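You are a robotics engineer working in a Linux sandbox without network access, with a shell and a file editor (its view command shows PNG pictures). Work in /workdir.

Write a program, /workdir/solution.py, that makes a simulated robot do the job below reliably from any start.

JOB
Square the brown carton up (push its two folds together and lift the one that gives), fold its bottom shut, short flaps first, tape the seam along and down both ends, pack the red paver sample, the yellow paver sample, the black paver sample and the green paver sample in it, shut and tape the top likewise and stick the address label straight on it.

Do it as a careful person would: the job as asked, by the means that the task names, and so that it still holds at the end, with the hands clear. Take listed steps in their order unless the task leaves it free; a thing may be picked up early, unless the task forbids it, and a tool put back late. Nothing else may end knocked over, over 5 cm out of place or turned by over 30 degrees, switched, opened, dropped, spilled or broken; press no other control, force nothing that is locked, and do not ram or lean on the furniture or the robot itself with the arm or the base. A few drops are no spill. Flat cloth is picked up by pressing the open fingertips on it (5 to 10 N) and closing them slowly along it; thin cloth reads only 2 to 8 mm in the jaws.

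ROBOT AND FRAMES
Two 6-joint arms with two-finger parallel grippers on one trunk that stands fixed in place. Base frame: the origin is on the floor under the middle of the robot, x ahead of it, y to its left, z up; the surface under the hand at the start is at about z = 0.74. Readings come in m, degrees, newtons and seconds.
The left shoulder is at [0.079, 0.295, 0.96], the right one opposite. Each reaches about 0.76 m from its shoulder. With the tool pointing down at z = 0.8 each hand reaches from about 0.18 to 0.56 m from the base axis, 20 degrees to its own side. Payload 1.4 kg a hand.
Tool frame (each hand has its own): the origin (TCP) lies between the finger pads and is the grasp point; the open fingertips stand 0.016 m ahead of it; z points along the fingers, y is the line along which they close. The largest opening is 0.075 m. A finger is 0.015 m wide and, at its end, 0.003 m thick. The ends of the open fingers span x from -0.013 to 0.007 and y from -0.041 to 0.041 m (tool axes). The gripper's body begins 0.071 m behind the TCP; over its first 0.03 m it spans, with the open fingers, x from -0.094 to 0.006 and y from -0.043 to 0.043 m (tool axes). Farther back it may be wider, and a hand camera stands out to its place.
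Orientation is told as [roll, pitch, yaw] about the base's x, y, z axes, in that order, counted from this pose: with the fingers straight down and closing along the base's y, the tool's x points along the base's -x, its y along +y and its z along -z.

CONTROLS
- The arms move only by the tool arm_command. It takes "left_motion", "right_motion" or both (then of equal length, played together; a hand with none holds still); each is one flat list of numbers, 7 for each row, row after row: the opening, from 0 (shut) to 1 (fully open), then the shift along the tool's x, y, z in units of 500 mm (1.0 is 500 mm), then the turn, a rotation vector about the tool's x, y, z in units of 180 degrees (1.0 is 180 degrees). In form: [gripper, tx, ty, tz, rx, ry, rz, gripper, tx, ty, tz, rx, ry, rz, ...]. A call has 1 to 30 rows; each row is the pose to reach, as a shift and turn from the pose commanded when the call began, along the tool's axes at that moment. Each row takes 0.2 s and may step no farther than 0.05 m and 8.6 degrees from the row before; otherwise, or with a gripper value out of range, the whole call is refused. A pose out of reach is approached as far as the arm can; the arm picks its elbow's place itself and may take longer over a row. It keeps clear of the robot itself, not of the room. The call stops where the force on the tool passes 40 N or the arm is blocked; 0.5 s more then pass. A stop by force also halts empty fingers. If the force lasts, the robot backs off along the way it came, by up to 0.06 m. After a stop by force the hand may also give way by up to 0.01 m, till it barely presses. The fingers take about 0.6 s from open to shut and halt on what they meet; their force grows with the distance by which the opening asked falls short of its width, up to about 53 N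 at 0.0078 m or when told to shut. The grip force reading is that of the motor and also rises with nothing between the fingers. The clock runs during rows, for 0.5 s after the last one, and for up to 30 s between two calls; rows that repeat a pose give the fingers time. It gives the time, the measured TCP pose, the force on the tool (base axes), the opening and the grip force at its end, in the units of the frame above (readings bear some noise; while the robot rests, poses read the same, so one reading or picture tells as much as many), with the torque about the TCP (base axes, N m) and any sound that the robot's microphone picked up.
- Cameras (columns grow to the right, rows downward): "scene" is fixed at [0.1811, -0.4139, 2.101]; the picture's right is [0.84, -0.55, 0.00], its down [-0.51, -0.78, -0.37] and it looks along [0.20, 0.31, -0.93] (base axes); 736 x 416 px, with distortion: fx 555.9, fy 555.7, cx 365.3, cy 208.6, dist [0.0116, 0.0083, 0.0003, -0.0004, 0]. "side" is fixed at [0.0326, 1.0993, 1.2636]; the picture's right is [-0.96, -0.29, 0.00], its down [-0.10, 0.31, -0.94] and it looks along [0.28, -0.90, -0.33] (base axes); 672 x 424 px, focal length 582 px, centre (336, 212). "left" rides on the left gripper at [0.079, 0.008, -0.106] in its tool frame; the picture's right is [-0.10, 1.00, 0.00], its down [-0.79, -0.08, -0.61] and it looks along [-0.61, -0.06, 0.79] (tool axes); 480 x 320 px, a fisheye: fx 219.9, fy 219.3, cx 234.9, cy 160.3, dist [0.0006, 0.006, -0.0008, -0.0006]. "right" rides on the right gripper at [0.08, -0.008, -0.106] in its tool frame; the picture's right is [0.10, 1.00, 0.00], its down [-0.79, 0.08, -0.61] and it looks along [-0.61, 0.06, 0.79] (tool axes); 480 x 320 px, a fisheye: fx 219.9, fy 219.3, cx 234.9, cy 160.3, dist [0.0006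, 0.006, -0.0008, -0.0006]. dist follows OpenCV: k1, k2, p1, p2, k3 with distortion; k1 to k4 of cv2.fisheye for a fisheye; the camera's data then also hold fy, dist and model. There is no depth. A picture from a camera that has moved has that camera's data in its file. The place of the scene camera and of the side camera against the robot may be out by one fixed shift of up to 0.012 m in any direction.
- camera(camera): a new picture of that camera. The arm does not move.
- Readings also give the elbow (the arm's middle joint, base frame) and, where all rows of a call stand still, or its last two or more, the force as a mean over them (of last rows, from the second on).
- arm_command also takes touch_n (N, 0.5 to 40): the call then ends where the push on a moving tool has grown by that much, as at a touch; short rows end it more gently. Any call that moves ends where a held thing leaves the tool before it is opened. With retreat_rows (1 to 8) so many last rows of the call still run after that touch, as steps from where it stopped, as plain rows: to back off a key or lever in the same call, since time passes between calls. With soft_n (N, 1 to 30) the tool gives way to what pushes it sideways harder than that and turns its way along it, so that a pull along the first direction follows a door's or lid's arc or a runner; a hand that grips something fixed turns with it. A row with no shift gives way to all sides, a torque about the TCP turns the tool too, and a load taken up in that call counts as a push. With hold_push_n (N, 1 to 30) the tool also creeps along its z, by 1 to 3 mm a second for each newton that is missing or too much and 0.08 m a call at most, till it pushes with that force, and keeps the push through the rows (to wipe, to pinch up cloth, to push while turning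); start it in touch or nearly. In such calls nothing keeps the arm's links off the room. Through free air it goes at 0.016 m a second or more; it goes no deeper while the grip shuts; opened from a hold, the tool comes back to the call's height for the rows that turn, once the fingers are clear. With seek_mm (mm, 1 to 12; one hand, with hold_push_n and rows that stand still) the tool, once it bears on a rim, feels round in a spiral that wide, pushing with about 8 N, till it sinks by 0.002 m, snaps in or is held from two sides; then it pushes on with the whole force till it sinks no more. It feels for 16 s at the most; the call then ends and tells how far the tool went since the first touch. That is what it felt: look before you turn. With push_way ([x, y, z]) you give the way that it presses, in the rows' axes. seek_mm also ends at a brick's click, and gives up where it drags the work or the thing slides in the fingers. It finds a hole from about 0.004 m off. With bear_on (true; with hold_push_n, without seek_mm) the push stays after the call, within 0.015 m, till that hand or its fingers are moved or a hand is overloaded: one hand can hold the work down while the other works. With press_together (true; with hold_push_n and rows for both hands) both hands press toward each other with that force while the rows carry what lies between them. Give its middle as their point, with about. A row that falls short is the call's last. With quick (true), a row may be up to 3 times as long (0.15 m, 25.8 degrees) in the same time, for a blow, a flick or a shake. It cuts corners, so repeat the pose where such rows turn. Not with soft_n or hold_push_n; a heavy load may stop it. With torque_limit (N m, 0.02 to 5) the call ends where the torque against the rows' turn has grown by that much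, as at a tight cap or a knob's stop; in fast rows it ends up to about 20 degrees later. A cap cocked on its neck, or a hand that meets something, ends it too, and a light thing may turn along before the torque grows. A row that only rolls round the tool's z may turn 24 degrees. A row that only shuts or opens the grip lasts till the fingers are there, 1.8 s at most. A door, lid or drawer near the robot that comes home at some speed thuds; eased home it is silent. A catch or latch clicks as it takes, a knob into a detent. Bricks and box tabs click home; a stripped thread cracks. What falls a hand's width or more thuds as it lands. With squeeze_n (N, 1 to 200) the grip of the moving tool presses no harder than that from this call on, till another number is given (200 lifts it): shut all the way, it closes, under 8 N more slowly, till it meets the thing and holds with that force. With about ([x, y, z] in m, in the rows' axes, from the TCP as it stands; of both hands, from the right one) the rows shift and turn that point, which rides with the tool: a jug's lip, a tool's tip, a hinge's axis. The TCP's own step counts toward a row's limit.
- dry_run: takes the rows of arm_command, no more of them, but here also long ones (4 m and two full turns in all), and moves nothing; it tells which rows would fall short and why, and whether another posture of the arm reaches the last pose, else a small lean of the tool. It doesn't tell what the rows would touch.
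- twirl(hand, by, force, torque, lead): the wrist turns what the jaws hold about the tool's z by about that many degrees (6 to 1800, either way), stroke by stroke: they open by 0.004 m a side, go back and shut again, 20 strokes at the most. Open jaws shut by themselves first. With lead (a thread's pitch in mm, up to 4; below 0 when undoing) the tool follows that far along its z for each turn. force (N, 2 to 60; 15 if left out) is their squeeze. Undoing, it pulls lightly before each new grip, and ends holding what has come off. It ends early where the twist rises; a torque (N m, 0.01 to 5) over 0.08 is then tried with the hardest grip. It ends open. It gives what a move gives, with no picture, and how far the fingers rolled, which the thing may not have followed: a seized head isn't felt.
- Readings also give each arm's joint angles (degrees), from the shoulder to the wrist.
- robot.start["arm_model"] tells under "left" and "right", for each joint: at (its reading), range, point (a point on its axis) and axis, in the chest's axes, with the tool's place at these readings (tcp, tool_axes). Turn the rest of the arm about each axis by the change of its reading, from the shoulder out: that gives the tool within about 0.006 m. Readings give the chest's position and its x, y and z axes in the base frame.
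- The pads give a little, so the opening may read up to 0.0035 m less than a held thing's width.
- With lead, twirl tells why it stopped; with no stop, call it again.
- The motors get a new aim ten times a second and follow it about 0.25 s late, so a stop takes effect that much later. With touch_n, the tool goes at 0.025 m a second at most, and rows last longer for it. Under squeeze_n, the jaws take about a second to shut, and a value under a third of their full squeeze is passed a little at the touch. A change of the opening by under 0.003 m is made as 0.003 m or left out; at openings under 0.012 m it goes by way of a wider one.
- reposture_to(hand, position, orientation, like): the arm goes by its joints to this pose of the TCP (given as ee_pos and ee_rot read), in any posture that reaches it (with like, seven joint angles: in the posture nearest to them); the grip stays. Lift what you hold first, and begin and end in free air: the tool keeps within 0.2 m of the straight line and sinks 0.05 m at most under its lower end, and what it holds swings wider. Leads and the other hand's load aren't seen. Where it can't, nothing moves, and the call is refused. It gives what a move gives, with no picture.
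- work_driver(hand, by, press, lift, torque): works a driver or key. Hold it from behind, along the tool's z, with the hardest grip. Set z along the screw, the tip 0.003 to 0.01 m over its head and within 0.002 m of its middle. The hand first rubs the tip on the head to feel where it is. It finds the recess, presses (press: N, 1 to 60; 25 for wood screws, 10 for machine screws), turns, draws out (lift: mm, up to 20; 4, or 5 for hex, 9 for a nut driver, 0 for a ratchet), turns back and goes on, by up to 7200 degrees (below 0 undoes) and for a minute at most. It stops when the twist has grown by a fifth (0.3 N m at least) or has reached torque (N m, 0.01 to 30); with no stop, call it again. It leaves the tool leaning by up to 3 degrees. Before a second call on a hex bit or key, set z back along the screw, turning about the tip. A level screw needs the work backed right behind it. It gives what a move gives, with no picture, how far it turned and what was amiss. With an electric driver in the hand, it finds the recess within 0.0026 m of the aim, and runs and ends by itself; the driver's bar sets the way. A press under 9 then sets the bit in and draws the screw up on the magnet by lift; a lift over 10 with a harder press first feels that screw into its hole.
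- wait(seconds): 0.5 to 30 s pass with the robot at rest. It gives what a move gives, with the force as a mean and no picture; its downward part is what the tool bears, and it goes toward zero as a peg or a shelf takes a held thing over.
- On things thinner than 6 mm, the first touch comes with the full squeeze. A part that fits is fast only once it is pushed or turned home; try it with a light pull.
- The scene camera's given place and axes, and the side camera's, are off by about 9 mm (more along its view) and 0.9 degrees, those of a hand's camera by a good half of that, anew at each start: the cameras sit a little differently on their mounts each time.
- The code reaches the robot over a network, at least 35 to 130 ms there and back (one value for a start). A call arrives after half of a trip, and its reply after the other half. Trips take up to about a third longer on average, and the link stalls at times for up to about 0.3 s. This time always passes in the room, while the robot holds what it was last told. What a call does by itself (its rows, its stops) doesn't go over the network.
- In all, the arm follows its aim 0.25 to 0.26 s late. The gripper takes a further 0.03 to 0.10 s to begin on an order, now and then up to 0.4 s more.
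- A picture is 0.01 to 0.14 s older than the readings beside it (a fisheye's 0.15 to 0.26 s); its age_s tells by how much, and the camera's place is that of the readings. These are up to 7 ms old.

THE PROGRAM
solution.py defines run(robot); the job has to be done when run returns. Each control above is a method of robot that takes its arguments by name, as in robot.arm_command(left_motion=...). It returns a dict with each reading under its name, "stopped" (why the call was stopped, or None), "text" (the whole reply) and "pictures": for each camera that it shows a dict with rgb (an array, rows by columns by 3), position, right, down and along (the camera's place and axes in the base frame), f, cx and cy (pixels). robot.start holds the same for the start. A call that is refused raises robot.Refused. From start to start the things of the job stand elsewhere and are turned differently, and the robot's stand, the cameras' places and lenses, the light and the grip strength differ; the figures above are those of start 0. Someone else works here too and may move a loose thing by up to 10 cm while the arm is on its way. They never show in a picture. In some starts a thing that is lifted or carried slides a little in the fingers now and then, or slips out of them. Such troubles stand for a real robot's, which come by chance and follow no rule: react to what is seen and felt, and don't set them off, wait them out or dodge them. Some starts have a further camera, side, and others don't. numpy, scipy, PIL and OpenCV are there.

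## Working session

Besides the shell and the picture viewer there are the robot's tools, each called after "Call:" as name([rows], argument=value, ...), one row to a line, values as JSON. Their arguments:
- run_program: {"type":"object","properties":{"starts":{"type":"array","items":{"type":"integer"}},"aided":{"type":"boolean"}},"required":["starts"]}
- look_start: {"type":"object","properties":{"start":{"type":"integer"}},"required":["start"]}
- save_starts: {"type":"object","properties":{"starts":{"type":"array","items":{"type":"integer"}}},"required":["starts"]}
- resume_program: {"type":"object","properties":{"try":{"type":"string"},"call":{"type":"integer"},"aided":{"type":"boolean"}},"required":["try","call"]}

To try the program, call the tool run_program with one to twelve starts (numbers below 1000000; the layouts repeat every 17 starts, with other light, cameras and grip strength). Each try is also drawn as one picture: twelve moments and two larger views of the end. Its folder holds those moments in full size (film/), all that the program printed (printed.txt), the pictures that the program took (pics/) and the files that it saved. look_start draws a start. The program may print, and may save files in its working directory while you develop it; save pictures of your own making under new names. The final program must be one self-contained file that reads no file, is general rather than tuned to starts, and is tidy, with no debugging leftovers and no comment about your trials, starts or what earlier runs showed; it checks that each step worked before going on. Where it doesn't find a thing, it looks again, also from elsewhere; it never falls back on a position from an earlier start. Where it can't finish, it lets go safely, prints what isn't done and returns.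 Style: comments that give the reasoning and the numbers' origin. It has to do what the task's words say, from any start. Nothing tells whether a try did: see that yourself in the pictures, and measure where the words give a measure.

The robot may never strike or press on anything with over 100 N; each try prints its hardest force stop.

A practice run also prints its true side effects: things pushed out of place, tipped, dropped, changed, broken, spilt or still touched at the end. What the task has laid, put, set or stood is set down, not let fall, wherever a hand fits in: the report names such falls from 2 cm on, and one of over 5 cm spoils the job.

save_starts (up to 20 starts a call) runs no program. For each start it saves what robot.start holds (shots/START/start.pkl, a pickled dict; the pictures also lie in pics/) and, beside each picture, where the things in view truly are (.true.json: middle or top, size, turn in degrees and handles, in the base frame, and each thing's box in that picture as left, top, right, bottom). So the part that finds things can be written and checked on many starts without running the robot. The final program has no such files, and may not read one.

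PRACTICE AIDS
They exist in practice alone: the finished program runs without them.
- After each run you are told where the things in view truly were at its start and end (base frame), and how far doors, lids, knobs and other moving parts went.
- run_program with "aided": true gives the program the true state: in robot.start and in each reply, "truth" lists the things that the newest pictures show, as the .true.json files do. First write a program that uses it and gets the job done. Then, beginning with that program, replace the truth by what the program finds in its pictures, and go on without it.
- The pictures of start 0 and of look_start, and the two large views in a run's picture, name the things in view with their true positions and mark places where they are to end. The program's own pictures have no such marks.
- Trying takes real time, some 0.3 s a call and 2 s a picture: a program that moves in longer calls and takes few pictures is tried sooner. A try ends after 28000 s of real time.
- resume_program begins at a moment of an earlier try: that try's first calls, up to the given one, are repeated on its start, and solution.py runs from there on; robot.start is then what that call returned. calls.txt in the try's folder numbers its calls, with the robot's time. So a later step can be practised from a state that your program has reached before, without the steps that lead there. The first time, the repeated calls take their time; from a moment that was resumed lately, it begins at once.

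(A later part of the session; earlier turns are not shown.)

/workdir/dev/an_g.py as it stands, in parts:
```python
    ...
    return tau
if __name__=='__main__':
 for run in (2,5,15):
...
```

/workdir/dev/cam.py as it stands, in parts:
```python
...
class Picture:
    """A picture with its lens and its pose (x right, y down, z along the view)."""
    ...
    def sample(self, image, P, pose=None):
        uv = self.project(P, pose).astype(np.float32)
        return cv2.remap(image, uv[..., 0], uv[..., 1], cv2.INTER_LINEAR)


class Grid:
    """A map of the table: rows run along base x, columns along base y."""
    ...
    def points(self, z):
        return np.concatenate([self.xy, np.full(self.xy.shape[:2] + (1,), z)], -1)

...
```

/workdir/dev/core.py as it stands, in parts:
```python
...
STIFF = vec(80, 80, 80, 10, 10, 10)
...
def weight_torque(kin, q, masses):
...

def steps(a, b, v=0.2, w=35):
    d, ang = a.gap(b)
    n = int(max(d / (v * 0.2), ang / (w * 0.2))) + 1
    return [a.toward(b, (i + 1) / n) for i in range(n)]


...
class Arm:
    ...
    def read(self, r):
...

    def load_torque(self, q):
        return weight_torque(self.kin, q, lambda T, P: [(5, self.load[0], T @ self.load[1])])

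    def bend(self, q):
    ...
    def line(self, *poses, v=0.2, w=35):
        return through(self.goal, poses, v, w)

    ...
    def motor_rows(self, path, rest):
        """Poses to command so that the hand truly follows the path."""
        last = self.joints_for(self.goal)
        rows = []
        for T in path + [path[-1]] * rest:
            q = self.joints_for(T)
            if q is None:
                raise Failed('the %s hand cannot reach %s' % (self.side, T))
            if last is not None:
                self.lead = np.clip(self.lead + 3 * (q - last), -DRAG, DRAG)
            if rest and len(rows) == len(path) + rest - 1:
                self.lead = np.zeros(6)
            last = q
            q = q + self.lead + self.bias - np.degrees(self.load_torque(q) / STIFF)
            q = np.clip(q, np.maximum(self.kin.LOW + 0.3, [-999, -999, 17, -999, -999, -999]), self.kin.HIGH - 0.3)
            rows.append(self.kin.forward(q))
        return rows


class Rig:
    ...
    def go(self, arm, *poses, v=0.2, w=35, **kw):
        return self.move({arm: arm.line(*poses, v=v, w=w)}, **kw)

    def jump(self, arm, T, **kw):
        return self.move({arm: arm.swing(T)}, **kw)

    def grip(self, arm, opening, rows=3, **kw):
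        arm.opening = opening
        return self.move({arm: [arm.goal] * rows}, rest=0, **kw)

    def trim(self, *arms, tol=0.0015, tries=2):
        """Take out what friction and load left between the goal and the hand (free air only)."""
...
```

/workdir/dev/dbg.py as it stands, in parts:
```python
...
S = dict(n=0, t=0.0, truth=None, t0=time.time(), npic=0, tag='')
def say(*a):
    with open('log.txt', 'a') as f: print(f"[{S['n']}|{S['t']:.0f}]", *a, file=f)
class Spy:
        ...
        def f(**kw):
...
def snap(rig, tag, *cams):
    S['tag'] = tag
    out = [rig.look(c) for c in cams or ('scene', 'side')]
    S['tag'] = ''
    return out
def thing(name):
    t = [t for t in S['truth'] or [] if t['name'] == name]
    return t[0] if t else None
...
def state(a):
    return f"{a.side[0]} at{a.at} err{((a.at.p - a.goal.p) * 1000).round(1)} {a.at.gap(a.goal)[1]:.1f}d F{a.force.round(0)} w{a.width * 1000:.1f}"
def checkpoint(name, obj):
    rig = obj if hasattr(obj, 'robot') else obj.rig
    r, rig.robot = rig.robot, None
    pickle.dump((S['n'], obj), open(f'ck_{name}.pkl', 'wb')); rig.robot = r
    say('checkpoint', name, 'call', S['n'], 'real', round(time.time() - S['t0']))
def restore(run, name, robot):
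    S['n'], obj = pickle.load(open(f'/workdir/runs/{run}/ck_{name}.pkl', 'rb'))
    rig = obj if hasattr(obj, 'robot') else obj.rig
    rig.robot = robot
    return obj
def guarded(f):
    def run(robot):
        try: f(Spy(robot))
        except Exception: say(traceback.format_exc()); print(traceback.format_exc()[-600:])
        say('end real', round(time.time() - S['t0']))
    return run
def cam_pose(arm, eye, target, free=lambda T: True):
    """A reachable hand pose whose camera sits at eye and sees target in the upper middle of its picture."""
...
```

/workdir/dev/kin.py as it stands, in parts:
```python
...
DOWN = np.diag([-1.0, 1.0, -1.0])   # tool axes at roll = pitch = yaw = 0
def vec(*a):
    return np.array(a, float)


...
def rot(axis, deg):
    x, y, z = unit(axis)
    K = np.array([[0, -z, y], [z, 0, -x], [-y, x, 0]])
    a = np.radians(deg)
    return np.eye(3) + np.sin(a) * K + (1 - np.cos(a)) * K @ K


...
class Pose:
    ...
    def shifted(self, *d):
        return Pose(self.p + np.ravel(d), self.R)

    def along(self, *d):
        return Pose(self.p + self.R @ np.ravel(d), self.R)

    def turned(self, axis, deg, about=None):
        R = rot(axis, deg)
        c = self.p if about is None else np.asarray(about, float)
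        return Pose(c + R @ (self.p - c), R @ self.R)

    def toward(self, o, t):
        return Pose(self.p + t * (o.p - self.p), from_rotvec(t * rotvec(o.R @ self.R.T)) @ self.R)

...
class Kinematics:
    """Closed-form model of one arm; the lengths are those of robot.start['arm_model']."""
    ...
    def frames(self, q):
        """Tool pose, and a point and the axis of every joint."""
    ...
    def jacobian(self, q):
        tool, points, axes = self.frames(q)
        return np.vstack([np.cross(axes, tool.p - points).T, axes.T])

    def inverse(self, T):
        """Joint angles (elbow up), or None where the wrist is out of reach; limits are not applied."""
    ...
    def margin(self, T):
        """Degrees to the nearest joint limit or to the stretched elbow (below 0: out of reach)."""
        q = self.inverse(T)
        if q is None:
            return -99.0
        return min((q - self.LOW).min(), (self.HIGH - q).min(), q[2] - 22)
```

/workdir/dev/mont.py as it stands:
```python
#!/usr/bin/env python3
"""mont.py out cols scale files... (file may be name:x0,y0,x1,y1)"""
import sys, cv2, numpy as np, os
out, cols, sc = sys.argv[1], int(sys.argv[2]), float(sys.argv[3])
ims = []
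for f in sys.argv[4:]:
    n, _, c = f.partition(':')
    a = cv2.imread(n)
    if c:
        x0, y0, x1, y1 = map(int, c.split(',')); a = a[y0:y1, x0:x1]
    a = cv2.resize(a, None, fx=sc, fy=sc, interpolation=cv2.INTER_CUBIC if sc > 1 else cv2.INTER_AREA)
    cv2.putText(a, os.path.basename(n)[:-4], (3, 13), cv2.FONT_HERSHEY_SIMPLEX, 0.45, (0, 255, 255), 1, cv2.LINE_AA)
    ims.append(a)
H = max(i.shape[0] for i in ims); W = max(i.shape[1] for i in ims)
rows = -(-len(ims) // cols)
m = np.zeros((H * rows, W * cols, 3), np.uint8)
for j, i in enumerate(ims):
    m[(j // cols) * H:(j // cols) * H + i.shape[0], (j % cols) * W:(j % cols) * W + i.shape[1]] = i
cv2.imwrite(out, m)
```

Call:
resume_program(try="006_start9", call=32, aided=true)

```text
start 9: the program ran to its end; ended at 89 s after 22 calls; force stops 0; side effects: sc gun is still touched; picture: runs/009_start9/film.png
truly, at the start (base frame, m): brown carton middle [0.41, -0.025, 0.742], turned -90.0 degrees; paver sample middle [0.312, 0.151, 0.757], turned -53.0 degrees; brown carton inside top [0.368, -0.025, 0.818], turned -90.0 degrees; paver sample middle [0.493, 0.338, 0.757], turned -121.0 degrees; paver sample middle [0.422, 0.204, 0.757], turned -15.0 degrees; paver sample middle [0.299, 0.344, 0.757], turned 126.0 degrees; address label middle [0.53, 0.22, 0.815], turned -90.0 degrees; brown carton left bottom flap middle [0.328, 0.01, 0.748], turned to 0.0 degrees (shut 90.0, open 0.0); brown carton front bottom flap middle [0.324, -0.025, 0.742], turned to 0.0 degrees (shut 90.0, open 0.0); brown carton back bottom flap middle [0.324, -0.175, 0.751], turned to 0.0 degrees (shut 90.0, open 0.0); brown carton left wall middle [0.41, 0.01, 0.748], turned to 2.0 degrees (shut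 90.0, open 0.0); brown carton back wall middle [0.41, -0.175, 0.751], turned to 178.0 degrees (shut 90.0, open 0.0); brown carton left top flap middle [0.492, 0.01, 0.748], turned to 0.0 degrees (shut 90.0, open 0.0); brown carton front top flap middle [0.496, -0.025, 0.742], turned to 0.0 degrees (shut 90.0, open 0.0); label feeder middle [0.556, 0.22, 0.777], turned -90.0 degrees; brown carton back top flap middle [0.496, -0.175, 0.751], turned to 0.0 degrees (shut 90.0, open 0.0)
truly, at the end (base frame, m): brown carton middle [0.41, -0.025, 0.742], turned -90.0 degrees; paver sample middle [0.312, 0.151, 0.757], turned -53.0 degrees; brown carton inside top [0.368, -0.025, 0.818], turned -90.0 degrees; paver sample middle [0.493, 0.338, 0.757], turned -121.0 degrees; paver sample middle [0.422, 0.204, 0.757], turned -15.0 degrees; paver sample middle [0.299, 0.344, 0.757], turned 126.0 degrees; address label middle [0.53, 0.22, 0.815], turned -90.0 degrees; red tape gun middle [0.467, -0.49, 0.769], turned 64.0 degrees; cement brick middle [0.76, -0.52, 0.775], turned -87.0 degrees; cement brick middle [0.765, -0.525, 0.845], turned -92.0 degrees; brown carton back top flap middle [0.496, -0.175, 0.751], turned to 0.0 degrees (shut 90.0, open 0.0); brown carton back wall middle [0.41, -0.175, 0.751], turned to 178.0 degrees (shut 90.0, open 0.0); brown carton back bottom flap middle [0.324, -0.175, 0.751], turned to 0.0 degrees (shut 90.0, open 0.0)
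truly, parts that move: brown carton left bottom flap turns from 90 (shut) to 0 (open) degrees: 0 at the start, 0 to 0 on the way, 0 at the end; brown carton front bottom flap turns from 90 (shut) to 0 (open) degrees: 0 at the start, 0 to 0 on the way, 0 at the end; brown carton back bottom flap turns from 90 (shut) to 0 (open) degrees: 0 at the start, 0 to 0 on the way, 0 at the end; brown carton left wall turns from 90 (shut) to 0 (open) degrees: 2 at the start, 2 to 2 on the way, 2 at the end; brown carton back wall turns from 90 (shut) to 0 (open) degrees: 178 at the start, 178 to 178 on the way, 178 at the end; brown carton left top flap turns from 90 (shut) to 0 (open) degrees: 0 at the start, 0 to 0 on the way, 0 at the end; brown carton front top flap turns from 90 (shut) to 0 (open) degrees: 0 at the start, 0 to 0 on the way, 0 at the end; brown carton back top flap turns from 90 (shut) to 0 (open) degrees: 0 at the start, 0 to 0 on the way, 0 at the end
^^^^^^^^^^^^^^
  File "/workdir/dev/core.py", line 162, in go
    return self.move({arm: arm.line(*poses, v=v, w=w)}, **kw)
           ~~~~~~~~~^^^^^^^^^^^^^^^^^^^^^^^^^^^^^^^^^^^^^^^^^
  File "/workdir/dev/core.py", line 135, in move
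    rows = {a: a.motor_rows(list(p) + [p[-1]] * (n - len(p)), rest) for a, p in paths.items()}
               ~~~~~~~~~~~~^^^^^^^^^^^^^^^^^^^^^^^^^^^^^^^^^^^^^^^^
  File "/workdir/dev/core.py", line 108, in motor_rows
    raise Failed('the %s hand cannot reach %s' % (self.side, T))
core.Failed: the right hand cannot reach (0.4656 -0.5497 0.9630 | 0.0 0.0 -115.0)
```

```bash
cd /workdir; r=$(ls -d runs/* | tail -1); cat $r/log.txt; python dev/mont.py v/a.png 3 0.85 $r/p*.png
```

```text
[37|57] ODD wait ['left_mean force: [0.53, 1.4, 0.33]', 'right_mean force: [-5.35, 1.97, 10.24]']
[37|57] r at(0.3918 -0.4503 0.7719 | 0.8 1.3 10.2) err[-6.3  2.3  8.9] 1.5d F[-5.  2. 10.] w53.0 ([-5.35, 1.97, 10.24], array([ 0.26, -0.42,  0.03]))
[38|59] ODD arm_command ['left_mean force: [0.45, 1.52, 0.34]', 'right_mean force: [-3.72, 1.04, 8.27]']
[38|59] r at(0.4000 -0.4533 0.7680 | -0.2 -0.3 9.8) err[ 2.  -0.6  5. ] 0.4d F[-4.  2.  7.] w21.8 52.5
[40|63] ODD wait ['left_mean force: [0.44, 1.56, -0.06]', 'right_mean force: [1.67, -0.75, -4.97]']
[40|63] r at(0.3932 -0.4516 0.7989 | 0.9 2.4 9.9) err[ -4.8   1.  -24.1] 2.5d F[ 1. -1. -5.] w21.8 ([1.67, -0.75, -4.97], array([-0.05,  0.33,  0.03]))
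[42|63] ([0.438, -0.424, 0.795], 9.0, 3, [[0.348, -0.456, 0.8]])
[44|68] ODD wait ['left_mean force: [0.41, 1.12, 0.37]', 'right_mean force: [0.17, -0.05, -2.93]']
[44|68] r at(0.4668 -0.5524 0.8043 | 0.1 0.8 64.7) err[  1.1  -2.7 -18.7] 0.9d F[-0.  0. -4.] w21.8 ([0.17, -0.05, -2.93], array([-0.3 ,  0.13, -0.09]))
[45|70] r at(0.4702 -0.5521 0.7693 | -1.3 -0.3 64.8) err[ 4.5 -2.3  6.3] 1.3d F[-1. -1.  8.] w21.8
[46|72] ODD arm_command ['left_mean force: [0.5, 1.13, 0.44]', 'right_mean force: [-0.21, 0.22, -0.09]']
[48|74] ([0.469, -0.49, 0.769], 63.0, 0, [[0.442, -0.582, 0.769]]) (0.4644 -0.5050 0.7690 | -180.0 0.0 -115.0)
[48|74] [-37.204  58.115  67.554  54.951  90.194  77.609]
[53|87] ODD wait ['left_mean force: [0.47, 1.13, 0.35]', 'right_mean force: [-5.39, 4.12, 1.16]']
[53|87] r at(0.4645 -0.5483 0.7570 | -0.5 0.0 -115.0) err[-1.2  1.4 -6. ] 0.5d F[-5.  4.  1.] w52.8 ([-5.39, 4.12, 1.16], array([0.01, 0.03, 0.  ]))
[54|89] ODD arm_command ['left_mean force: [0.29, 1.02, 0.39]', 'right_mean force: [-3.89, 3.24, 1.42]']
[54|89] r at(0.4654 -0.5497 0.7568 | -0.2 -0.1 -115.1) err[-0.2  0.1 -6.2] 0.2d F[-4.  3.  2.] w21.8 52.5
[54|89] Traceback (most recent call last):
  File "/workdir/dev/dbg.py", line 51, in run
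    try: f(Spy(robot))
         ~^^^^^^^^^^^^
  File "solution.py", line 25, in run
    rig.go(R, (G2 @ B).shifted(0, 0, 0.2), v=0.08); say(state(R), mean(rig, R)); snap(rig, 'liftB', 'scene', 'right'); say(gs())
    ~~~~~~^^^^^^^^^^^^^^^^^^^^^^^^^^^^^^^^^^^^^^^^
  File "/workdir/dev/core.py", line 162, in go
    return self.move({arm: arm.line(*poses, v=v, w=w)}, **kw)
           ~~~~~~~~~^^^^^^^^^^^^^^^^^^^^^^^^^^^^^^^^^^^^^^^^^
  File "/workdir/dev/core.py", line 135, in move
    rows = {a: a.motor_rows(list(p) + [p[-1]] * (n - len(p)), rest) for a, p in paths.items()}
               ~~~~~~~~~~~~^^^^^^^^^^^^^^^^^^^^^^^^^^^^^^^^^^^^^^^^
  File "/workdir/dev/core.py", line 108, in motor_rows
    raise Failed('the %s hand cannot reach %s' % (self.side, T))
core.Failed: the right hand cannot reach (0.4656 -0.5497 0.9630 | 0.0 0.0 -115.0)

[54|89] end real 82
```

View /workdir/v/a.png

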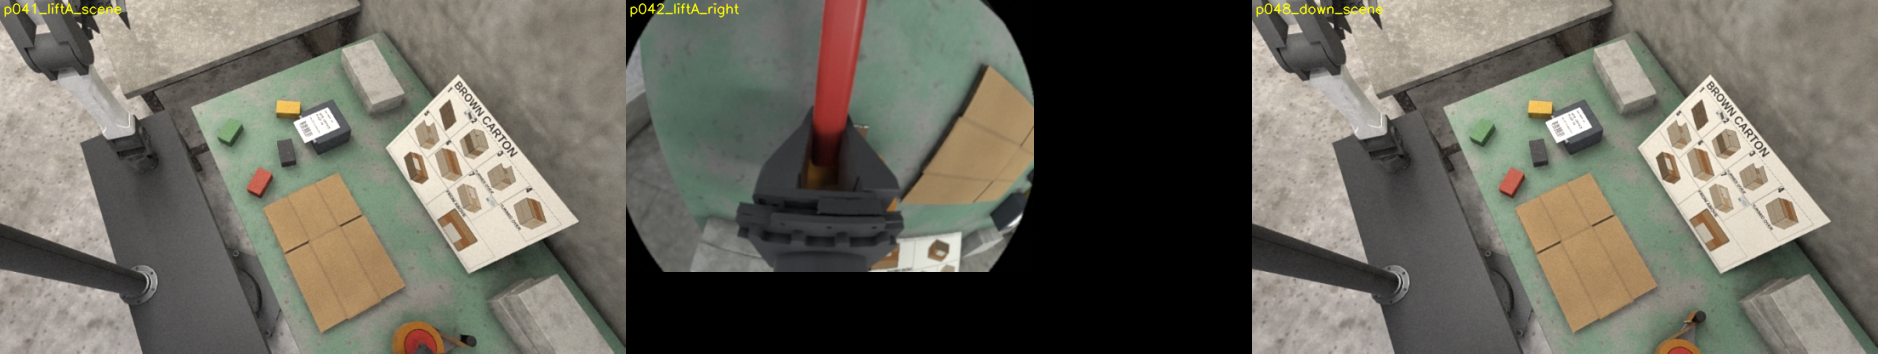

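```bash
cd /workdir; python - <<'E'
import re
s=open('dev/core.py').read()
s=s.replace("""    def load_torque(self, q):
        return weight_torque(self.kin, q, lambda T, P: [(5, self.load[0], T @ self.load[1])])
""","""    def load_torque(self, q, push=None):
        T, P, A = self.kin.frames(q)
        tau = np.zeros(6)
        for force, point in ((-9.81 * self.load[0] * Z, self.load[1]), push or (0 * Z, 0 * Z)):
            tau += (np.cross(T @ point - P, force) * A).sum(1)
        return tau
""")
s=s.replace("np.degrees(self.load_torque(q) / STIFF)","np.degrees(self.load_torque(q, getattr(T, 'bears', None)) / STIFF)")
s=s.replace("""def steps(a, b, v=0.2, w=35):
    d, ang = a.gap(b)
    n = int(max(d / (v * 0.2), ang / (w * 0.2))) + 1
    return [a.toward(b, (i + 1) / n) for i in range(n)]
""","""def pushing(T, force, point):
    T = Pose(T.p, T.R)
    T.bears = (-np.asarray(force, float), point)
    return T


def steps(a, b, v=0.2, w=35):
    d, ang = a.gap(b)
    fa, fb = getattr(a, 'bears', None), getattr(b, 'bears', None)
    point = (fb or fa or (0, 0 * Z))[1]
    fa, fb = (f[0] if f else 0 * Z for f in (fa, fb))
    n = int(max(d / (v * 0.2), ang / (w * 0.2), np.linalg.norm(fb - fa) / 3)) + 1
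    return [pushing(a.toward(b, t), -fa - t * (fb - fa), point) for t in np.arange(1, n + 1) / n]
""")
open('dev/core.py','w').write(s)
s=open('dev/dbg.py').read()
s=s.replace("""        except Exception: say(traceback.format_exc()); print(traceback.format_exc()[-600:])""","""        except Exception:
            say(traceback.format_exc()[-900:]); print(traceback.format_exc()[-200:])
            if 'obj' in S: checkpoint('crash', S['obj'])""")
s=s.replace("    rig.robot = robot\n    return obj","    rig.robot = robot; S['obj'] = obj\n    return obj")
s+='''
def torques(a):
    """Joint deflection (deg) and joint torque from the reported wrench."""
    q = a.kin.inverse(a.cmd)
    return (a.q - q), a.kin.jacobian(a.q).T @ np.r_[a.force, a.torque]
'''
open('dev/dbg.py','w').write(s)
E
cat > solution.py <<'E'
import sys
sys.path.insert(0, '/workdir/dev')
from core import *
from dbg import *
def gs(): 
    t = thing('red tape gun'); return t and (t['centre'], t['yaw'], t['tilt'], t['handles'])
@guarded
def run(robot):
    rig = restore('006_start9', 'cal', robot); L, R = rig.arms
    G = Pose((0.434, -0.426, 0.769), rot(Z, 10)).along(0.150, -0.053, 0)
    A = Pose((-0.21, 0.033, -0.004), DOWN); B = Pose((-0.178, 0.033, -0.004), rot(Z, 180) @ DOWN)
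    R.opening = 0.7
    rig.jump(R, (G @ A).shifted(0, 0, 0.1)); rig.go(R, G @ A, v=0.1); say(state(R))
    rig.grip(R, 0, rows=5); R.load = (0.4, A.inv() @ vec(-0.12, 0.045, 0))
    rig.go(R, (G @ A).shifted(0, 0, 0.02), v=0.05); say(state(R), *torques(R))
    G2 = G.turned(Z, 45, G @ vec(-0.105, 0.06, 0)).shifted(-0.03, -0.04, 0)
    rig.go(R, (G2 @ A).shifted(0, 0, 0.02), v=0.1); say(state(R), *torques(R))
    rig.go(R, G2 @ A, v=0.05); say(state(R)); G2 = R.at @ A.inv(); G2 = Pose((*G2.p[:2], 0.769), rot(Z, np.degrees(np.arctan2(G2.R[1, 0], G2.R[0, 0]))))
    R.load = (0, 0 * Z); rig.grip(R, 0.7)
    rig.go(R, R.goal.shifted(0, 0, 0.08))
    rig.jump(R, (G2 @ B).shifted(0, 0, 0.08), ); rig.go(R, G2 @ B, v=0.1); rig.trim(R); say(state(R)); R.bias *= 0
    rig.grip(R, 0, rows=5); say(state(R), R.squeeze); R.load = (0.4, B.inv() @ vec(-0.12, 0.045, 0))
    rig.go(R, (G2 @ B).shifted(0, 0, 0.1), v=0.08); say(state(R), *torques(R))
    U = Pose((0.41, -0.2, 0.86), np.column_stack([-Z, -Y, -X]))
    rig.go(R, (G2 @ B).shifted(0, 0, 0.1).turned(Z, 20), (U @ B).shifted(0, -0.1, 0.03), U @ B); say(state(R), *torques(R)); snap(rig, 'up', 'scene', 'side', 'right'); say(gs(), R.at @ B.inv() @ vec(-0.15, 0.053, 0))
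    checkpoint('gun', rig)
    pics = []
    for eye in ((0.0, 0.2, 0.06), (-0.1, 0.17, 0.03), (0.12, 0.16, 0.05)):
        T = cam_pose(L, U.p + eye, U.p, lambda T: T.p[2] > 0.80 and T.p[1] > -0.13)
        if T: rig.jump(L, T); pics += snap(rig, 'close', 'left')
    checkpoint('gun2', rig)
E
```

```text
(no output)
```

Call:
resume_program(try="006_start9", call=32, aided=true)

```text
start 9: the program ran to its end; ended at 100 s after 23 calls; force stops 0; side effects: sc gun is still touched; picture: runs/010_start9/film.png
truly, at the start (base frame, m): brown carton middle [0.41, -0.025, 0.742], turned -90.0 degrees; paver sample middle [0.312, 0.151, 0.757], turned -53.0 degrees; brown carton inside top [0.368, -0.025, 0.818], turned -90.0 degrees; paver sample middle [0.493, 0.338, 0.757], turned -121.0 degrees; paver sample middle [0.422, 0.204, 0.757], turned -15.0 degrees; paver sample middle [0.299, 0.344, 0.757], turned 126.0 degrees; address label middle [0.53, 0.22, 0.815], turned -90.0 degrees; brown carton left bottom flap middle [0.328, 0.01, 0.748], turned to 0.0 degrees (shut 90.0, open 0.0); brown carton front bottom flap middle [0.324, -0.025, 0.742], turned to 0.0 degrees (shut 90.0, open 0.0); brown carton back bottom flap middle [0.324, -0.175, 0.751], turned to 0.0 degrees (shut 90.0, open 0.0); brown carton left wall middle [0.41, 0.01, 0.748], turned to 2.0 degrees (shut 90.0, open 0.0); brown carton back wall middle [0.41, -0.175, 0.751], turned to 178.0 degrees (shut 90.0, open 0.0); brown carton left top flap middle [0.492, 0.01, 0.748], turned to 0.0 degrees (shut 90.0, open 0.0); brown carton front top flap middle [0.496, -0.025, 0.742], turned to 0.0 degrees (shut 90.0, open 0.0); label feeder middle [0.556, 0.22, 0.777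], turned -90.0 degrees; brown carton back top flap middle [0.496, -0.175, 0.751], turned to 0.0 degrees (shut 90.0, open 0.0)
truly, at the end (base frame, m): brown carton middle [0.41, -0.025, 0.742], turned -90.0 degrees; paver sample middle [0.312, 0.151, 0.757], turned -53.0 degrees; brown carton inside top [0.368, -0.025, 0.818], turned -90.0 degrees; paver sample middle [0.493, 0.338, 0.757], turned -121.0 degrees; paver sample middle [0.422, 0.204, 0.757], turned -15.0 degrees; paver sample middle [0.299, 0.344, 0.757], turned 126.0 degrees; address label middle [0.53, 0.22, 0.815], turned -90.0 degrees; red tape gun middle [0.405, -0.246, 1.001], turned 168.0 degrees; brown carton back wall middle [0.41, -0.175, 0.751], turned to 178.0 degrees (shut 90.0, open 0.0); brown carton back bottom flap middle [0.324, -0.175, 0.751], turned to 0.0 degrees (shut 90.0, open 0.0); brown carton back top flap middle [0.496, -0.175, 0.751], turned to 0.5 degrees (shut 90.0, open 0.0); brown carton left wall middle [0.41, 0.01, 0.748], turned to 2.0 degrees (shut 90.0, open 0.0); brown carton front bottom flap middle [0.324, -0.025, 0.742], turned to 0.0 degrees (shut 90.0, open 0.0); brown carton front top flap middle [0.496, -0.025, 0.742], turned to 0.1 degrees (shut 90.0, open 0.0); brown carton left bottom flap middle [0.327, 0.01, 0.748], turned to 0.0 degrees (shut 90.0, open 0.0); brown carton left top flap middle [0.492, 0.01, 0.748], turned to 0.0 degrees (shut 90.0, open 0.0)
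truly, parts that move: brown carton left bottom flap turns from 90 (shut) to 0 (open) degrees: 0 at the start, 0 to 0 on the way, 0 at the end; brown carton front bottom flap turns from 90 (shut) to 0 (open) degrees: 0 at the start, 0 to 0 on the way, 0 at the end; brown carton back bottom flap turns from 90 (shut) to 0 (open) degrees: 0 at the start, 0 to 0 on the way, 0 at the end; brown carton left wall turns from 90 (shut) to 0 (open) degrees: 2 at the start, 2 to 2 on the way, 2 at the end; brown carton back wall turns from 90 (shut) to 0 (open) degrees: 178 at the start, 178 to 178 on the way, 178 at the end; brown carton left top flap turns from 90 (shut) to 0 (open) degrees: 0 at the start, 0 to 0 on the way, 0 at the end; brown carton front top flap turns from 90 (shut) to 0 (open) degrees: 0 at the start, 0 to 0.1 on the way, 0.1 at the end; brown carton back top flap turns from 90 (shut) to 0 (open) degrees: 0 at the start, 0 to 0.5 on the way, 0.5 at the end
```

```bash
cd /workdir; r=$(ls -d runs/* | tail -1); cat $r/log.txt; python dev/mont.py v/a.png 3 1 $r/p*.png
```

```text
[34|53] r at(0.3782 -0.4552 0.7651 | 0.0 -0.4 10.2) err[-0.2  0.9  0.1] 0.5d F[-1.  0. -0.] w53.0
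[35|55] ODD arm_command ['left_mean force: [0.49, 1.4, 0.29]', 'right_mean force: [-1.86, 0.91, -0.05]']
[36|56] r at(0.3742 -0.4539 0.7799 | 0.9 1.0 10.2) err[-4.2  2.2 -5.1] 1.4d F[ 2. -1. -6.] w21.8 [-0.016  2.037  0.695  1.11   0.555 -0.212] [-0.063  1.66   0.24  -0.515  0.183 -0.069]
[37|59] r at(0.4087 -0.5522 0.7890 | 0.0 -0.1 54.7) err[-0.3  0.6  4. ] 0.3d F[-2.  1. -2.] w21.8 [0.01  0.64  0.418 0.434 0.952 0.309] [-0.398  1.275  1.345  0.559  0.4    0.121]
[38|60] r at(0.4112 -0.5530 0.7683 | -0.7 -0.2 54.8) err[ 2.2 -0.2  3.3] 0.7d F[-3.  1. -4.] w21.8
[39|62] ODD arm_command ['left_mean force: [0.5, 1.15, 0.18]', 'right_mean force: [-0.15, 0.22, 0.46]']
[42|72] r at(0.4297 -0.5261 0.7660 | 0.1 0.3 -125.0) err[0.1 0.8 1. ] 0.4d F[-1.  1. -0.] w52.8
[43|74] ODD arm_command ['left_mean force: [0.25, 1.33, 0.47]', 'right_mean force: [0.7, -0.13, 0.54]']
[43|74] r at(0.4315 -0.5264 0.7662 | 0.4 0.3 -125.0) err[1.9 0.4 1.2] 0.5d F[ 2. -2.  1.] w21.8 52.3
[44|76] r at(0.4277 -0.5241 0.8585 | -1.0 0.3 -125.1) err[-1.9  2.8 -6.5] 1.1d F[ 2. -1. -5.] w21.8 [ 0.032  1.787  1.062 -0.483  1.998 -0.047] [ 0.152  1.908  0.6   -0.588  0.295  0.141]
[45|82] r at(0.4131 -0.2306 1.0304 | -18.0 -88.5 18.6) err[-0.9  2.4 -7.6] 1.6d F[ 1.  2. -5.] w21.8 [ 0.289  1.357  1.408  5.941 -0.307  0.354] [ 0.805  1.725  1.844  0.988 -0.461  0.217]
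[48|82] ([0.405, -0.245, 1.0], 172.0, 89, [[0.406, -0.228, 1.093]]) [ 0.409 -0.251  1.003]
[48|82] checkpoint gun call 48 real 75
[55|100] checkpoint gun2 call 55 real 122
[55|100] end real 122
```

View /workdir/v/a.png

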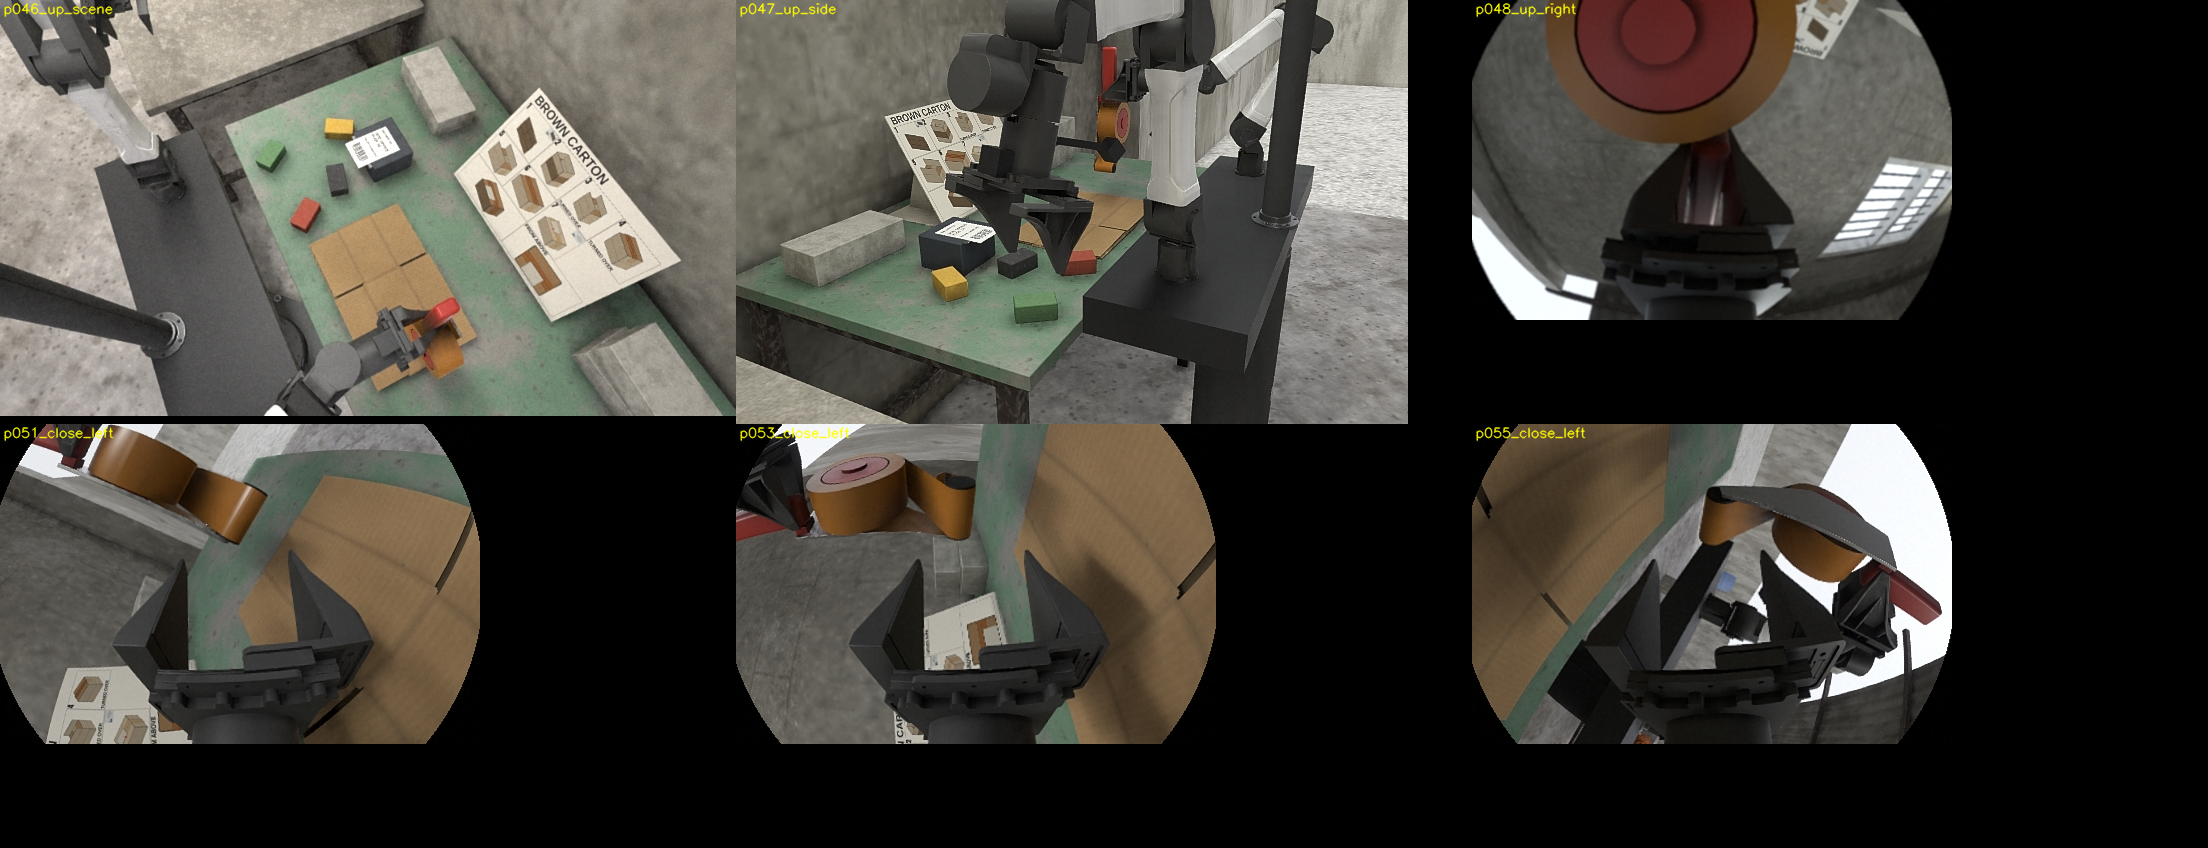

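```bash
cd /workdir; r=runs/010_start9; python dev/mont.py v/a.png 3 4 $r/p051_close_left.png:160,20,290,140 $r/p053_close_left.png:140,10,270,130 $r/p055_close_left.png:210,40,340,160
```

```text
(no output)
```

View /workdir/v/a.png

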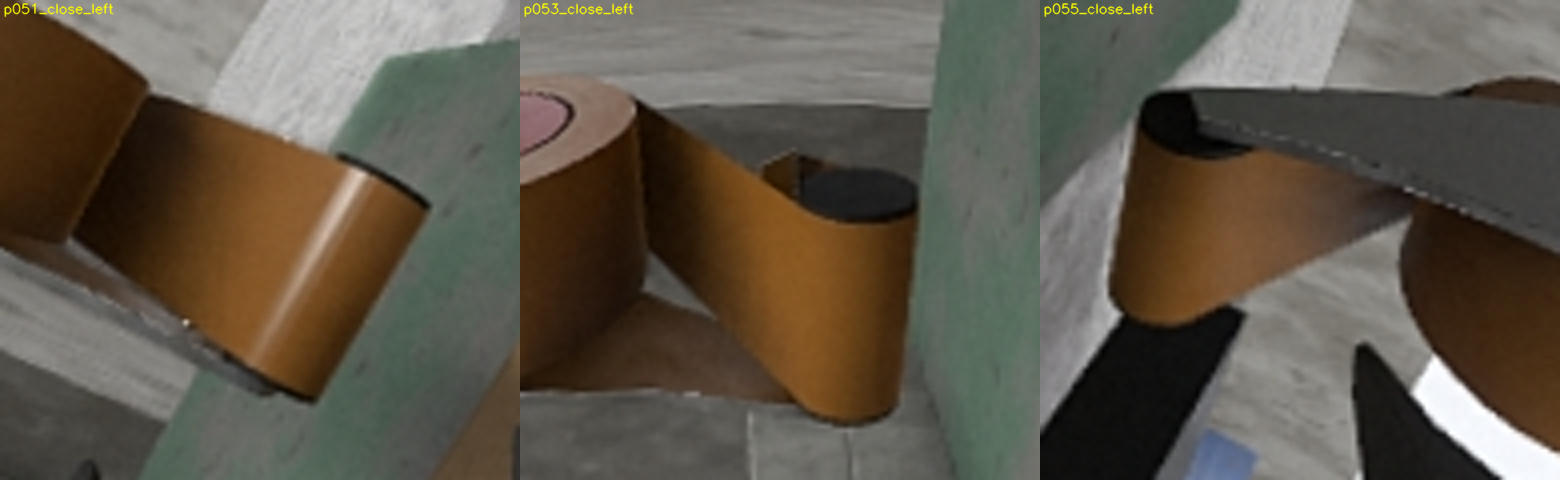

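```bash
cd /workdir
cat > dev/an_lay.py <<'E'
import sys; sys.path.insert(0,'/workdir/dev')
from kin import *
import json, glob, pickle, cv2
def things(s):
    out=[]
    def add(L):
        for t in L:
            if 'size' in t and 'centre' in t and not any(o['name']==t['name'] and np.linalg.norm(np.subtract(o['centre'],t['centre']))<0.02 for o in out): out.append(t)
    for f in glob.glob(f'/workdir/shots/{s}/pics/*.true.json'):
        t=json.load(open(f)); add(t if isinstance(t,list) else t['things'])
    for f in glob.glob(f'/workdir/runs/00[45]_start{s}/log.pkl'):
        for e in pickle.load(open(f,'rb')): add(e['truth'])
    return out
if __name__=='__main__':
  tiles=[]
  for s in range(17):
    im=np.full((260,440,3),255,np.uint8)
    px=lambda p:(int((0.5-p[1])*340),int((0.9-p[0])*340))
    for x in np.arange(0.2,0.9,0.1): cv2.line(im,px((x,1)),px((x,-1)),(225,225,225))
    for y in np.arange(-0.7,0.5,0.1): cv2.line(im,px((0,y)),px((1,y)),(225,225,225) if abs(y)>0.01 else (150,150,150))
    cv2.line(im,px((0.4,1)),px((0.4,-1)),(150,150,150))
    for t in things(s):
        R=rot(Z,t['yaw']); c=np.array(t['centre']); sz=np.array(t['size'])
        if t['name']=='brown carton': c=c+R[:,0]*0.075; sz=vec(0.37,0.248,0)
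        P=[px(c+R@(sz*[a,b,0]/2)) for a,b in ((1,1),(1,-1),(-1,-1),(-1,1))]
        col={'brown carton':(0,120,200),'paver sample':(0,0,255),'label feeder':(0,0,0),'address label':(255,0,0),'red tape gun':(0,160,0)}.get(t['name'],(128,128,128))
        cv2.polylines(im,[np.array(P)],True,col)
        if t['name']=='brown carton': cv2.line(im,P[2],P[3],col,3)
        if col==(128,128,128): cv2.putText(im,t['name'][:8],px(c),0,0.3,col)
    cv2.putText(im,str(s),(5,20),0,0.6,(0,0,0)); cv2.rectangle(im,(0,0),(439,259),(0,0,0)); tiles.append(im)
  tiles+= [tiles[0]*0]*3
  cv2.imwrite('/workdir/v/a.png',np.vstack([np.hstack(tiles[i:i+4]) for i in range(0,20,4)]))
E
python dev/an_lay.py
```

```text
(no output)
```

View /workdir/v/a.png

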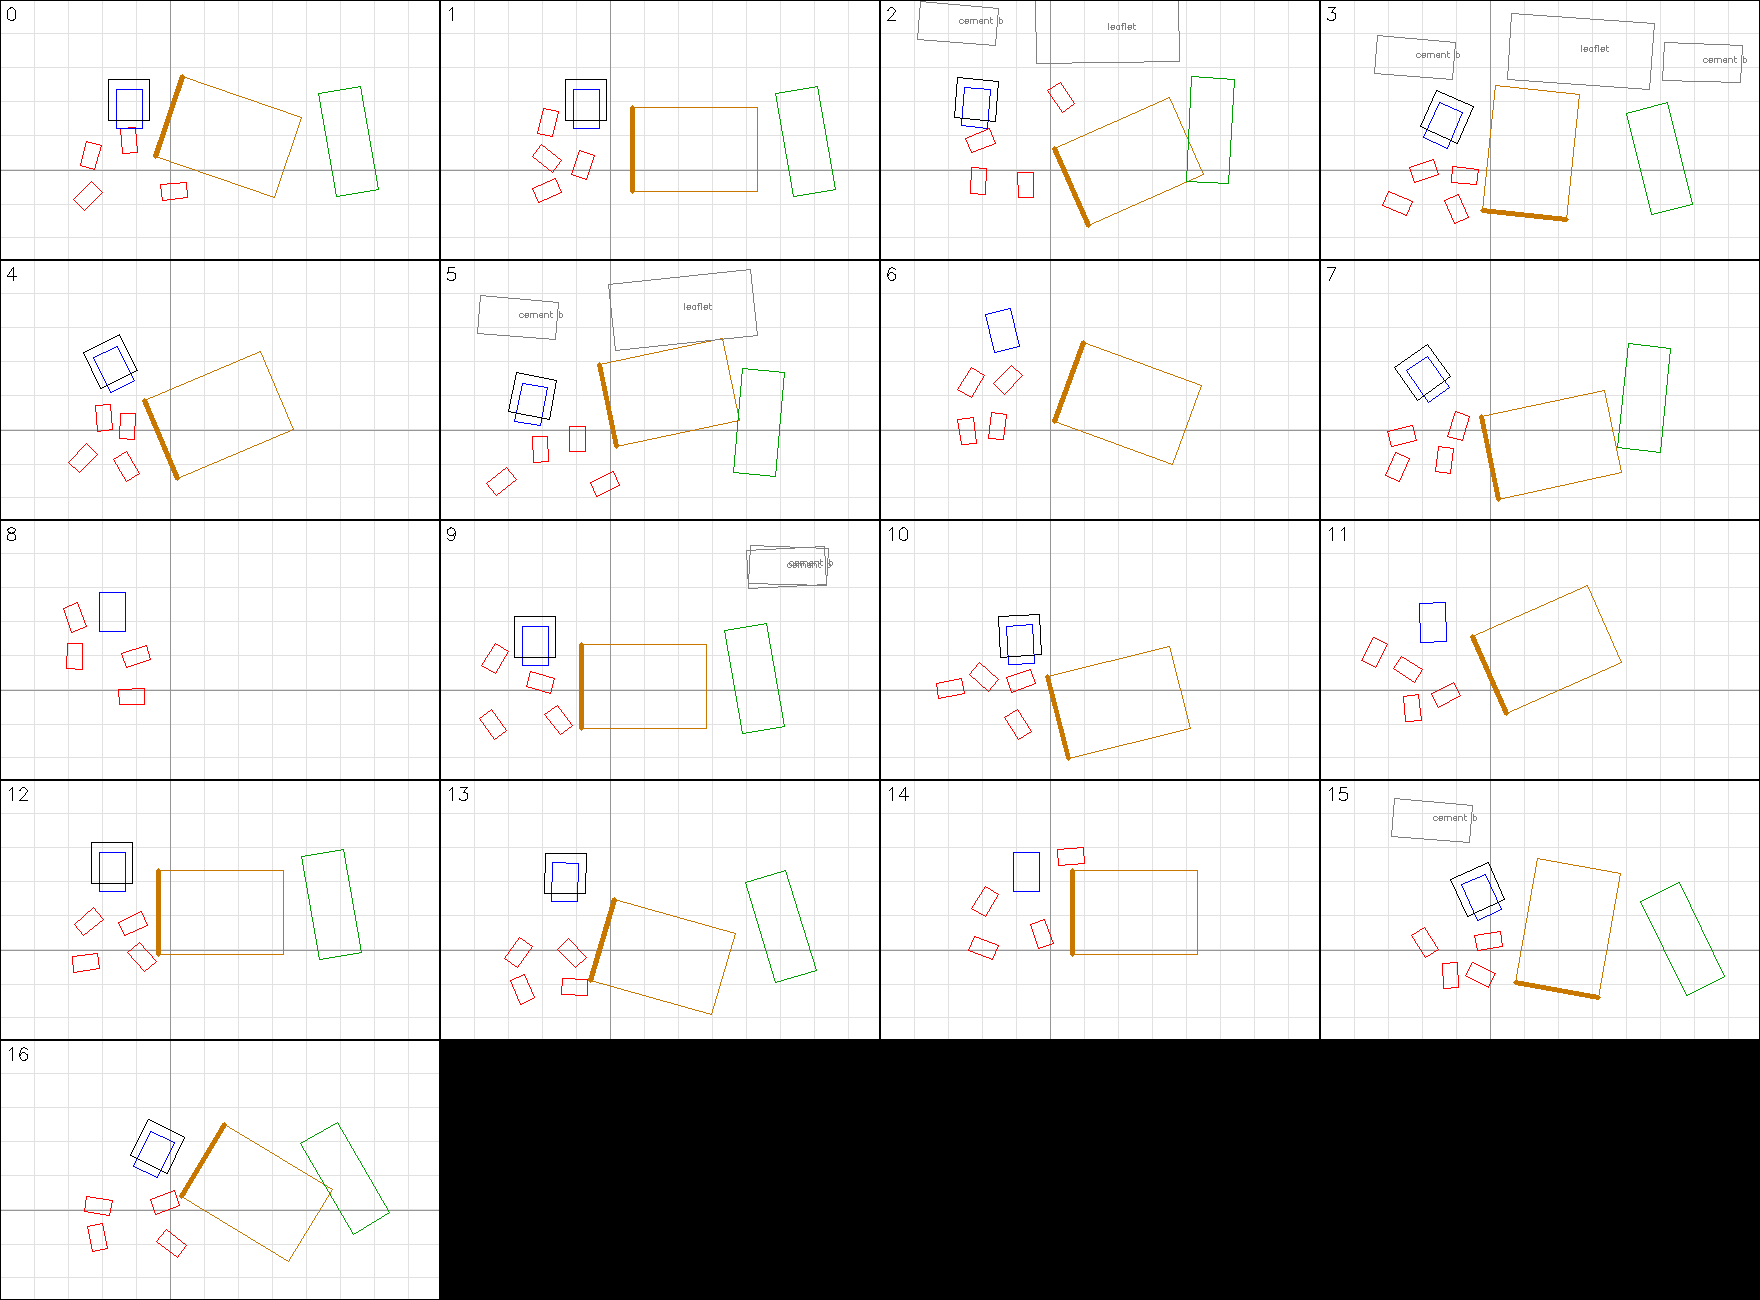

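```bash
cd /workdir; cat > dev/an_tape.py <<'E'
import sys; sys.path.insert(0,'/workdir/dev')
from kin import *
K=Kinematics('right')
def grip(kind,beta):
    R=DOWN if kind=='A' else rot(Z,180)@DOWN
    x=(-0.2 if beta>=15 else -0.21) if kind=='A' else -0.178
    return Pose((x,0.033,-0.004), rot(Y,-beta)@R)
def path(c,th,top):
    u=rot(Z,th)@X; R0=np.column_stack([-Z,-u,np.cross(-Z,-u)]); ax=np.cross(Z,u)
    for s,h,lean in ((-0.15,-0.05,8),(-0.122,-0.05,8),(-0.122,0.012,8),(0,0.03,15),(0.122,0.012,25),(0.122,-0.07,50),(0.122,-0.07,25),(0.16,-0.07,20)):
        yield Pose(vec(*c,top+h)+u*s, rot(ax,lean)@R0)
if __name__=='__main__':
  for kind,beta in (('A',0),('A',20),('A',35),('B',0),('B',20),('B',-20)):
    print(kind,beta,'th 140..200')
    for xc in (0.36,0.40,0.44,0.48):
        print(xc,' | '.join(' '.join('%3d'%min(K.margin(G@grip(kind,beta)) for top in (0.911,0.836) for G in path((xc,yc),th,top)) for th in (140,155,170,185,200)) for yc in (0,-0.06,-0.12,-0.18)))
E
python dev/an_tape.py
```

```text
A 0 th 140..200
0.36 -54 -54 -54 -64 -57 | -54 -54 -78 -99 -99 | -54 -75 -148 -99 -99 | -73 -146 -143 -99 -99
0.4 -54 -54 -54 -54 -53 | -54 -54 -63 -69 -99 | -54 -66 -98 -99 -99 | -59 -109 -158 -99 -99
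0.44 -54 -54 -54 -54 -99 | -54 -54 -54 -54 -99 | -54 -54 -68 -99 -99 | -54 -80 -79 -99 -99
0.48 -54 -54 -54 -99 -99 | -54 -54 -54 -54 -99 | -54 -54 -54 -99 -99 | -54 -56 -54 -99 -99
A 20 th 140..200
0.36 -55 -47 -39 -46 -99 | -55 -46 -43 -86 -99 | -53 -44 -91  -6 -99 | -51 -99 -76 -29 -99
0.4 -52 -44 -35 -22 -99 | -51 -42 -34 -75 -99 | -49 -39 -97 -99 -99 | -45 -99 -65 -99 -99
0.44 -49 -42 -32 -99 -99 | -47 -39 -27 -99 -99 | -45 -35 -69 -99 -99 | -41 -84 -99 -99 -99
0.48 -47 -39 -29 -99 -99 | -45 -37 -24 -99 -99 | -42 -32 -99 -99 -99 | -39 -30 -99 -99 -99
A 35 th 140..200
0.36 -61 -55 -41 -21 -99 | -60 -53 -37 -29 -99 | -60 -50 -33 -16 -99 | -61 -57 -24 -22 -99
0.4 -61 -50 -35 -99 -99 | -60 -47 -29 -99 -99 | -57 -42 -18 -99 -99 | -52 -33 -53 -99 -99
0.44 -58 -45 -30 -99 -99 | -55 -41 -23 -99 -99 | -51 -36 -13 -99 -99 | -46 -26 -99 -99 -99
0.48 -54 -41 -99 -99 -99 | -50 -37 -99 -99 -99 | -46 -31 -99 -99 -99 | -41 -22 -99 -99 -99
B 0 th 140..200
0.36   6  -8 -27 -71 -84 |  -3 -21 -65 -116 -99 | -15 -46 -114 -99 -99 | -34 -141 -91 -99 -99
0.4   6  -7 -25 -50 -44 |  -3 -20 -56 -114 -99 | -15 -45 -128 -99 -99 | -33 -146 -102 -99 -99
0.44   7  -6 -21 -34 -99 |  -2 -18 -42 -56 -99 | -13 -38 -96 -99 -99 | -28 -94 -135 -99 -99
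0.48   8  -4 -16 -99 -99 |   0 -15 -30 -32 -99 | -10 -29 -50 -99 -99 | -23 -54 -67 -99 -99
B 20 th 140..200
0.36  30  27  10  -7 -99 |  29  15  -1 -12 -99 |  17   5 -11 -56 -99 |   7  -5 -23 -99 -99
0.4  36  29  10 -99 -99 |  31  17  -2 -99 -99 |  19   3 -13 -99 -99 |   9  -8 -47 -99 -99
0.44  41  29  11 -99 -99 |  34  17  -1 -99 -99 |  22   4 -12 -99 -99 |  11  -8 -99 -99 -99
0.48  42  28 -99 -99 -99 |  35  19 -99 -99 -99 |  27   6 -99 -99 -99 |  13  -4 -99 -99 -99
B -20 th 140..200
0.36 -31 -42 -63 -91 -156 | -44 -61 -96 -130 -99 | -65 -97 -153 -154 -99 | -101 -153 -193 -106 -119
0.4 -27 -38 -59 -86 -120 | -40 -57 -86 -132 -99 | -56 -85 -117 -143 -99 | -80 -164 -174 -99 -99
0.44 -24 -35 -53 -99 -117 | -34 -51 -75 -134 -99 | -47 -74 -104 -134 -107 | -68 -101 -159 -99 -103
0.48 -20 -31 -48 -99 -112 | -29 -45 -67 -132 -99 | -41 -63 -96 -125 -123 | -57 -83 -147 -99 -107
```

```bash
cd /workdir; cat > dev/an_tab.py <<'E'
import sys; sys.path.insert(0,'/workdir/dev')
from core import *
import pickle
g=Grid(0.0034,(0.05,0.9),(-0.9,0.55)); tiles=[]
for s in range(17):
    st=pickle.load(open(f'/workdir/shots/{s}/start.pkl','rb'))
    p=Picture(st['pictures']['scene']); a=p.sample(p.rgb,g.points(TABLE))[::-1,::-1,::-1].copy()
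    px=lambda p:(int((0.55-p[1])/0.0034),int((0.9-p[0])/0.0034))
    for x in (0.2,0.3,0.4,0.5,0.6):
        for y in np.arange(-0.8,0.5,0.1): cv2.circle(a,px((x,y)),1 if abs(y)>0.01 else 2,(0,255,255) if x!=0.3 else (0,0,255),-1)
    cv2.putText(a,str(s),(5,20),0,0.6,(0,255,255)); tiles.append(a)
tiles+= [tiles[0]*0]*3
cv2.imwrite('/workdir/v/a.png',np.vstack([np.hstack(tiles[i:i+4]) for i in range(0,20,4)]))
E
python dev/an_tab.py
```

```text
(no output)
```

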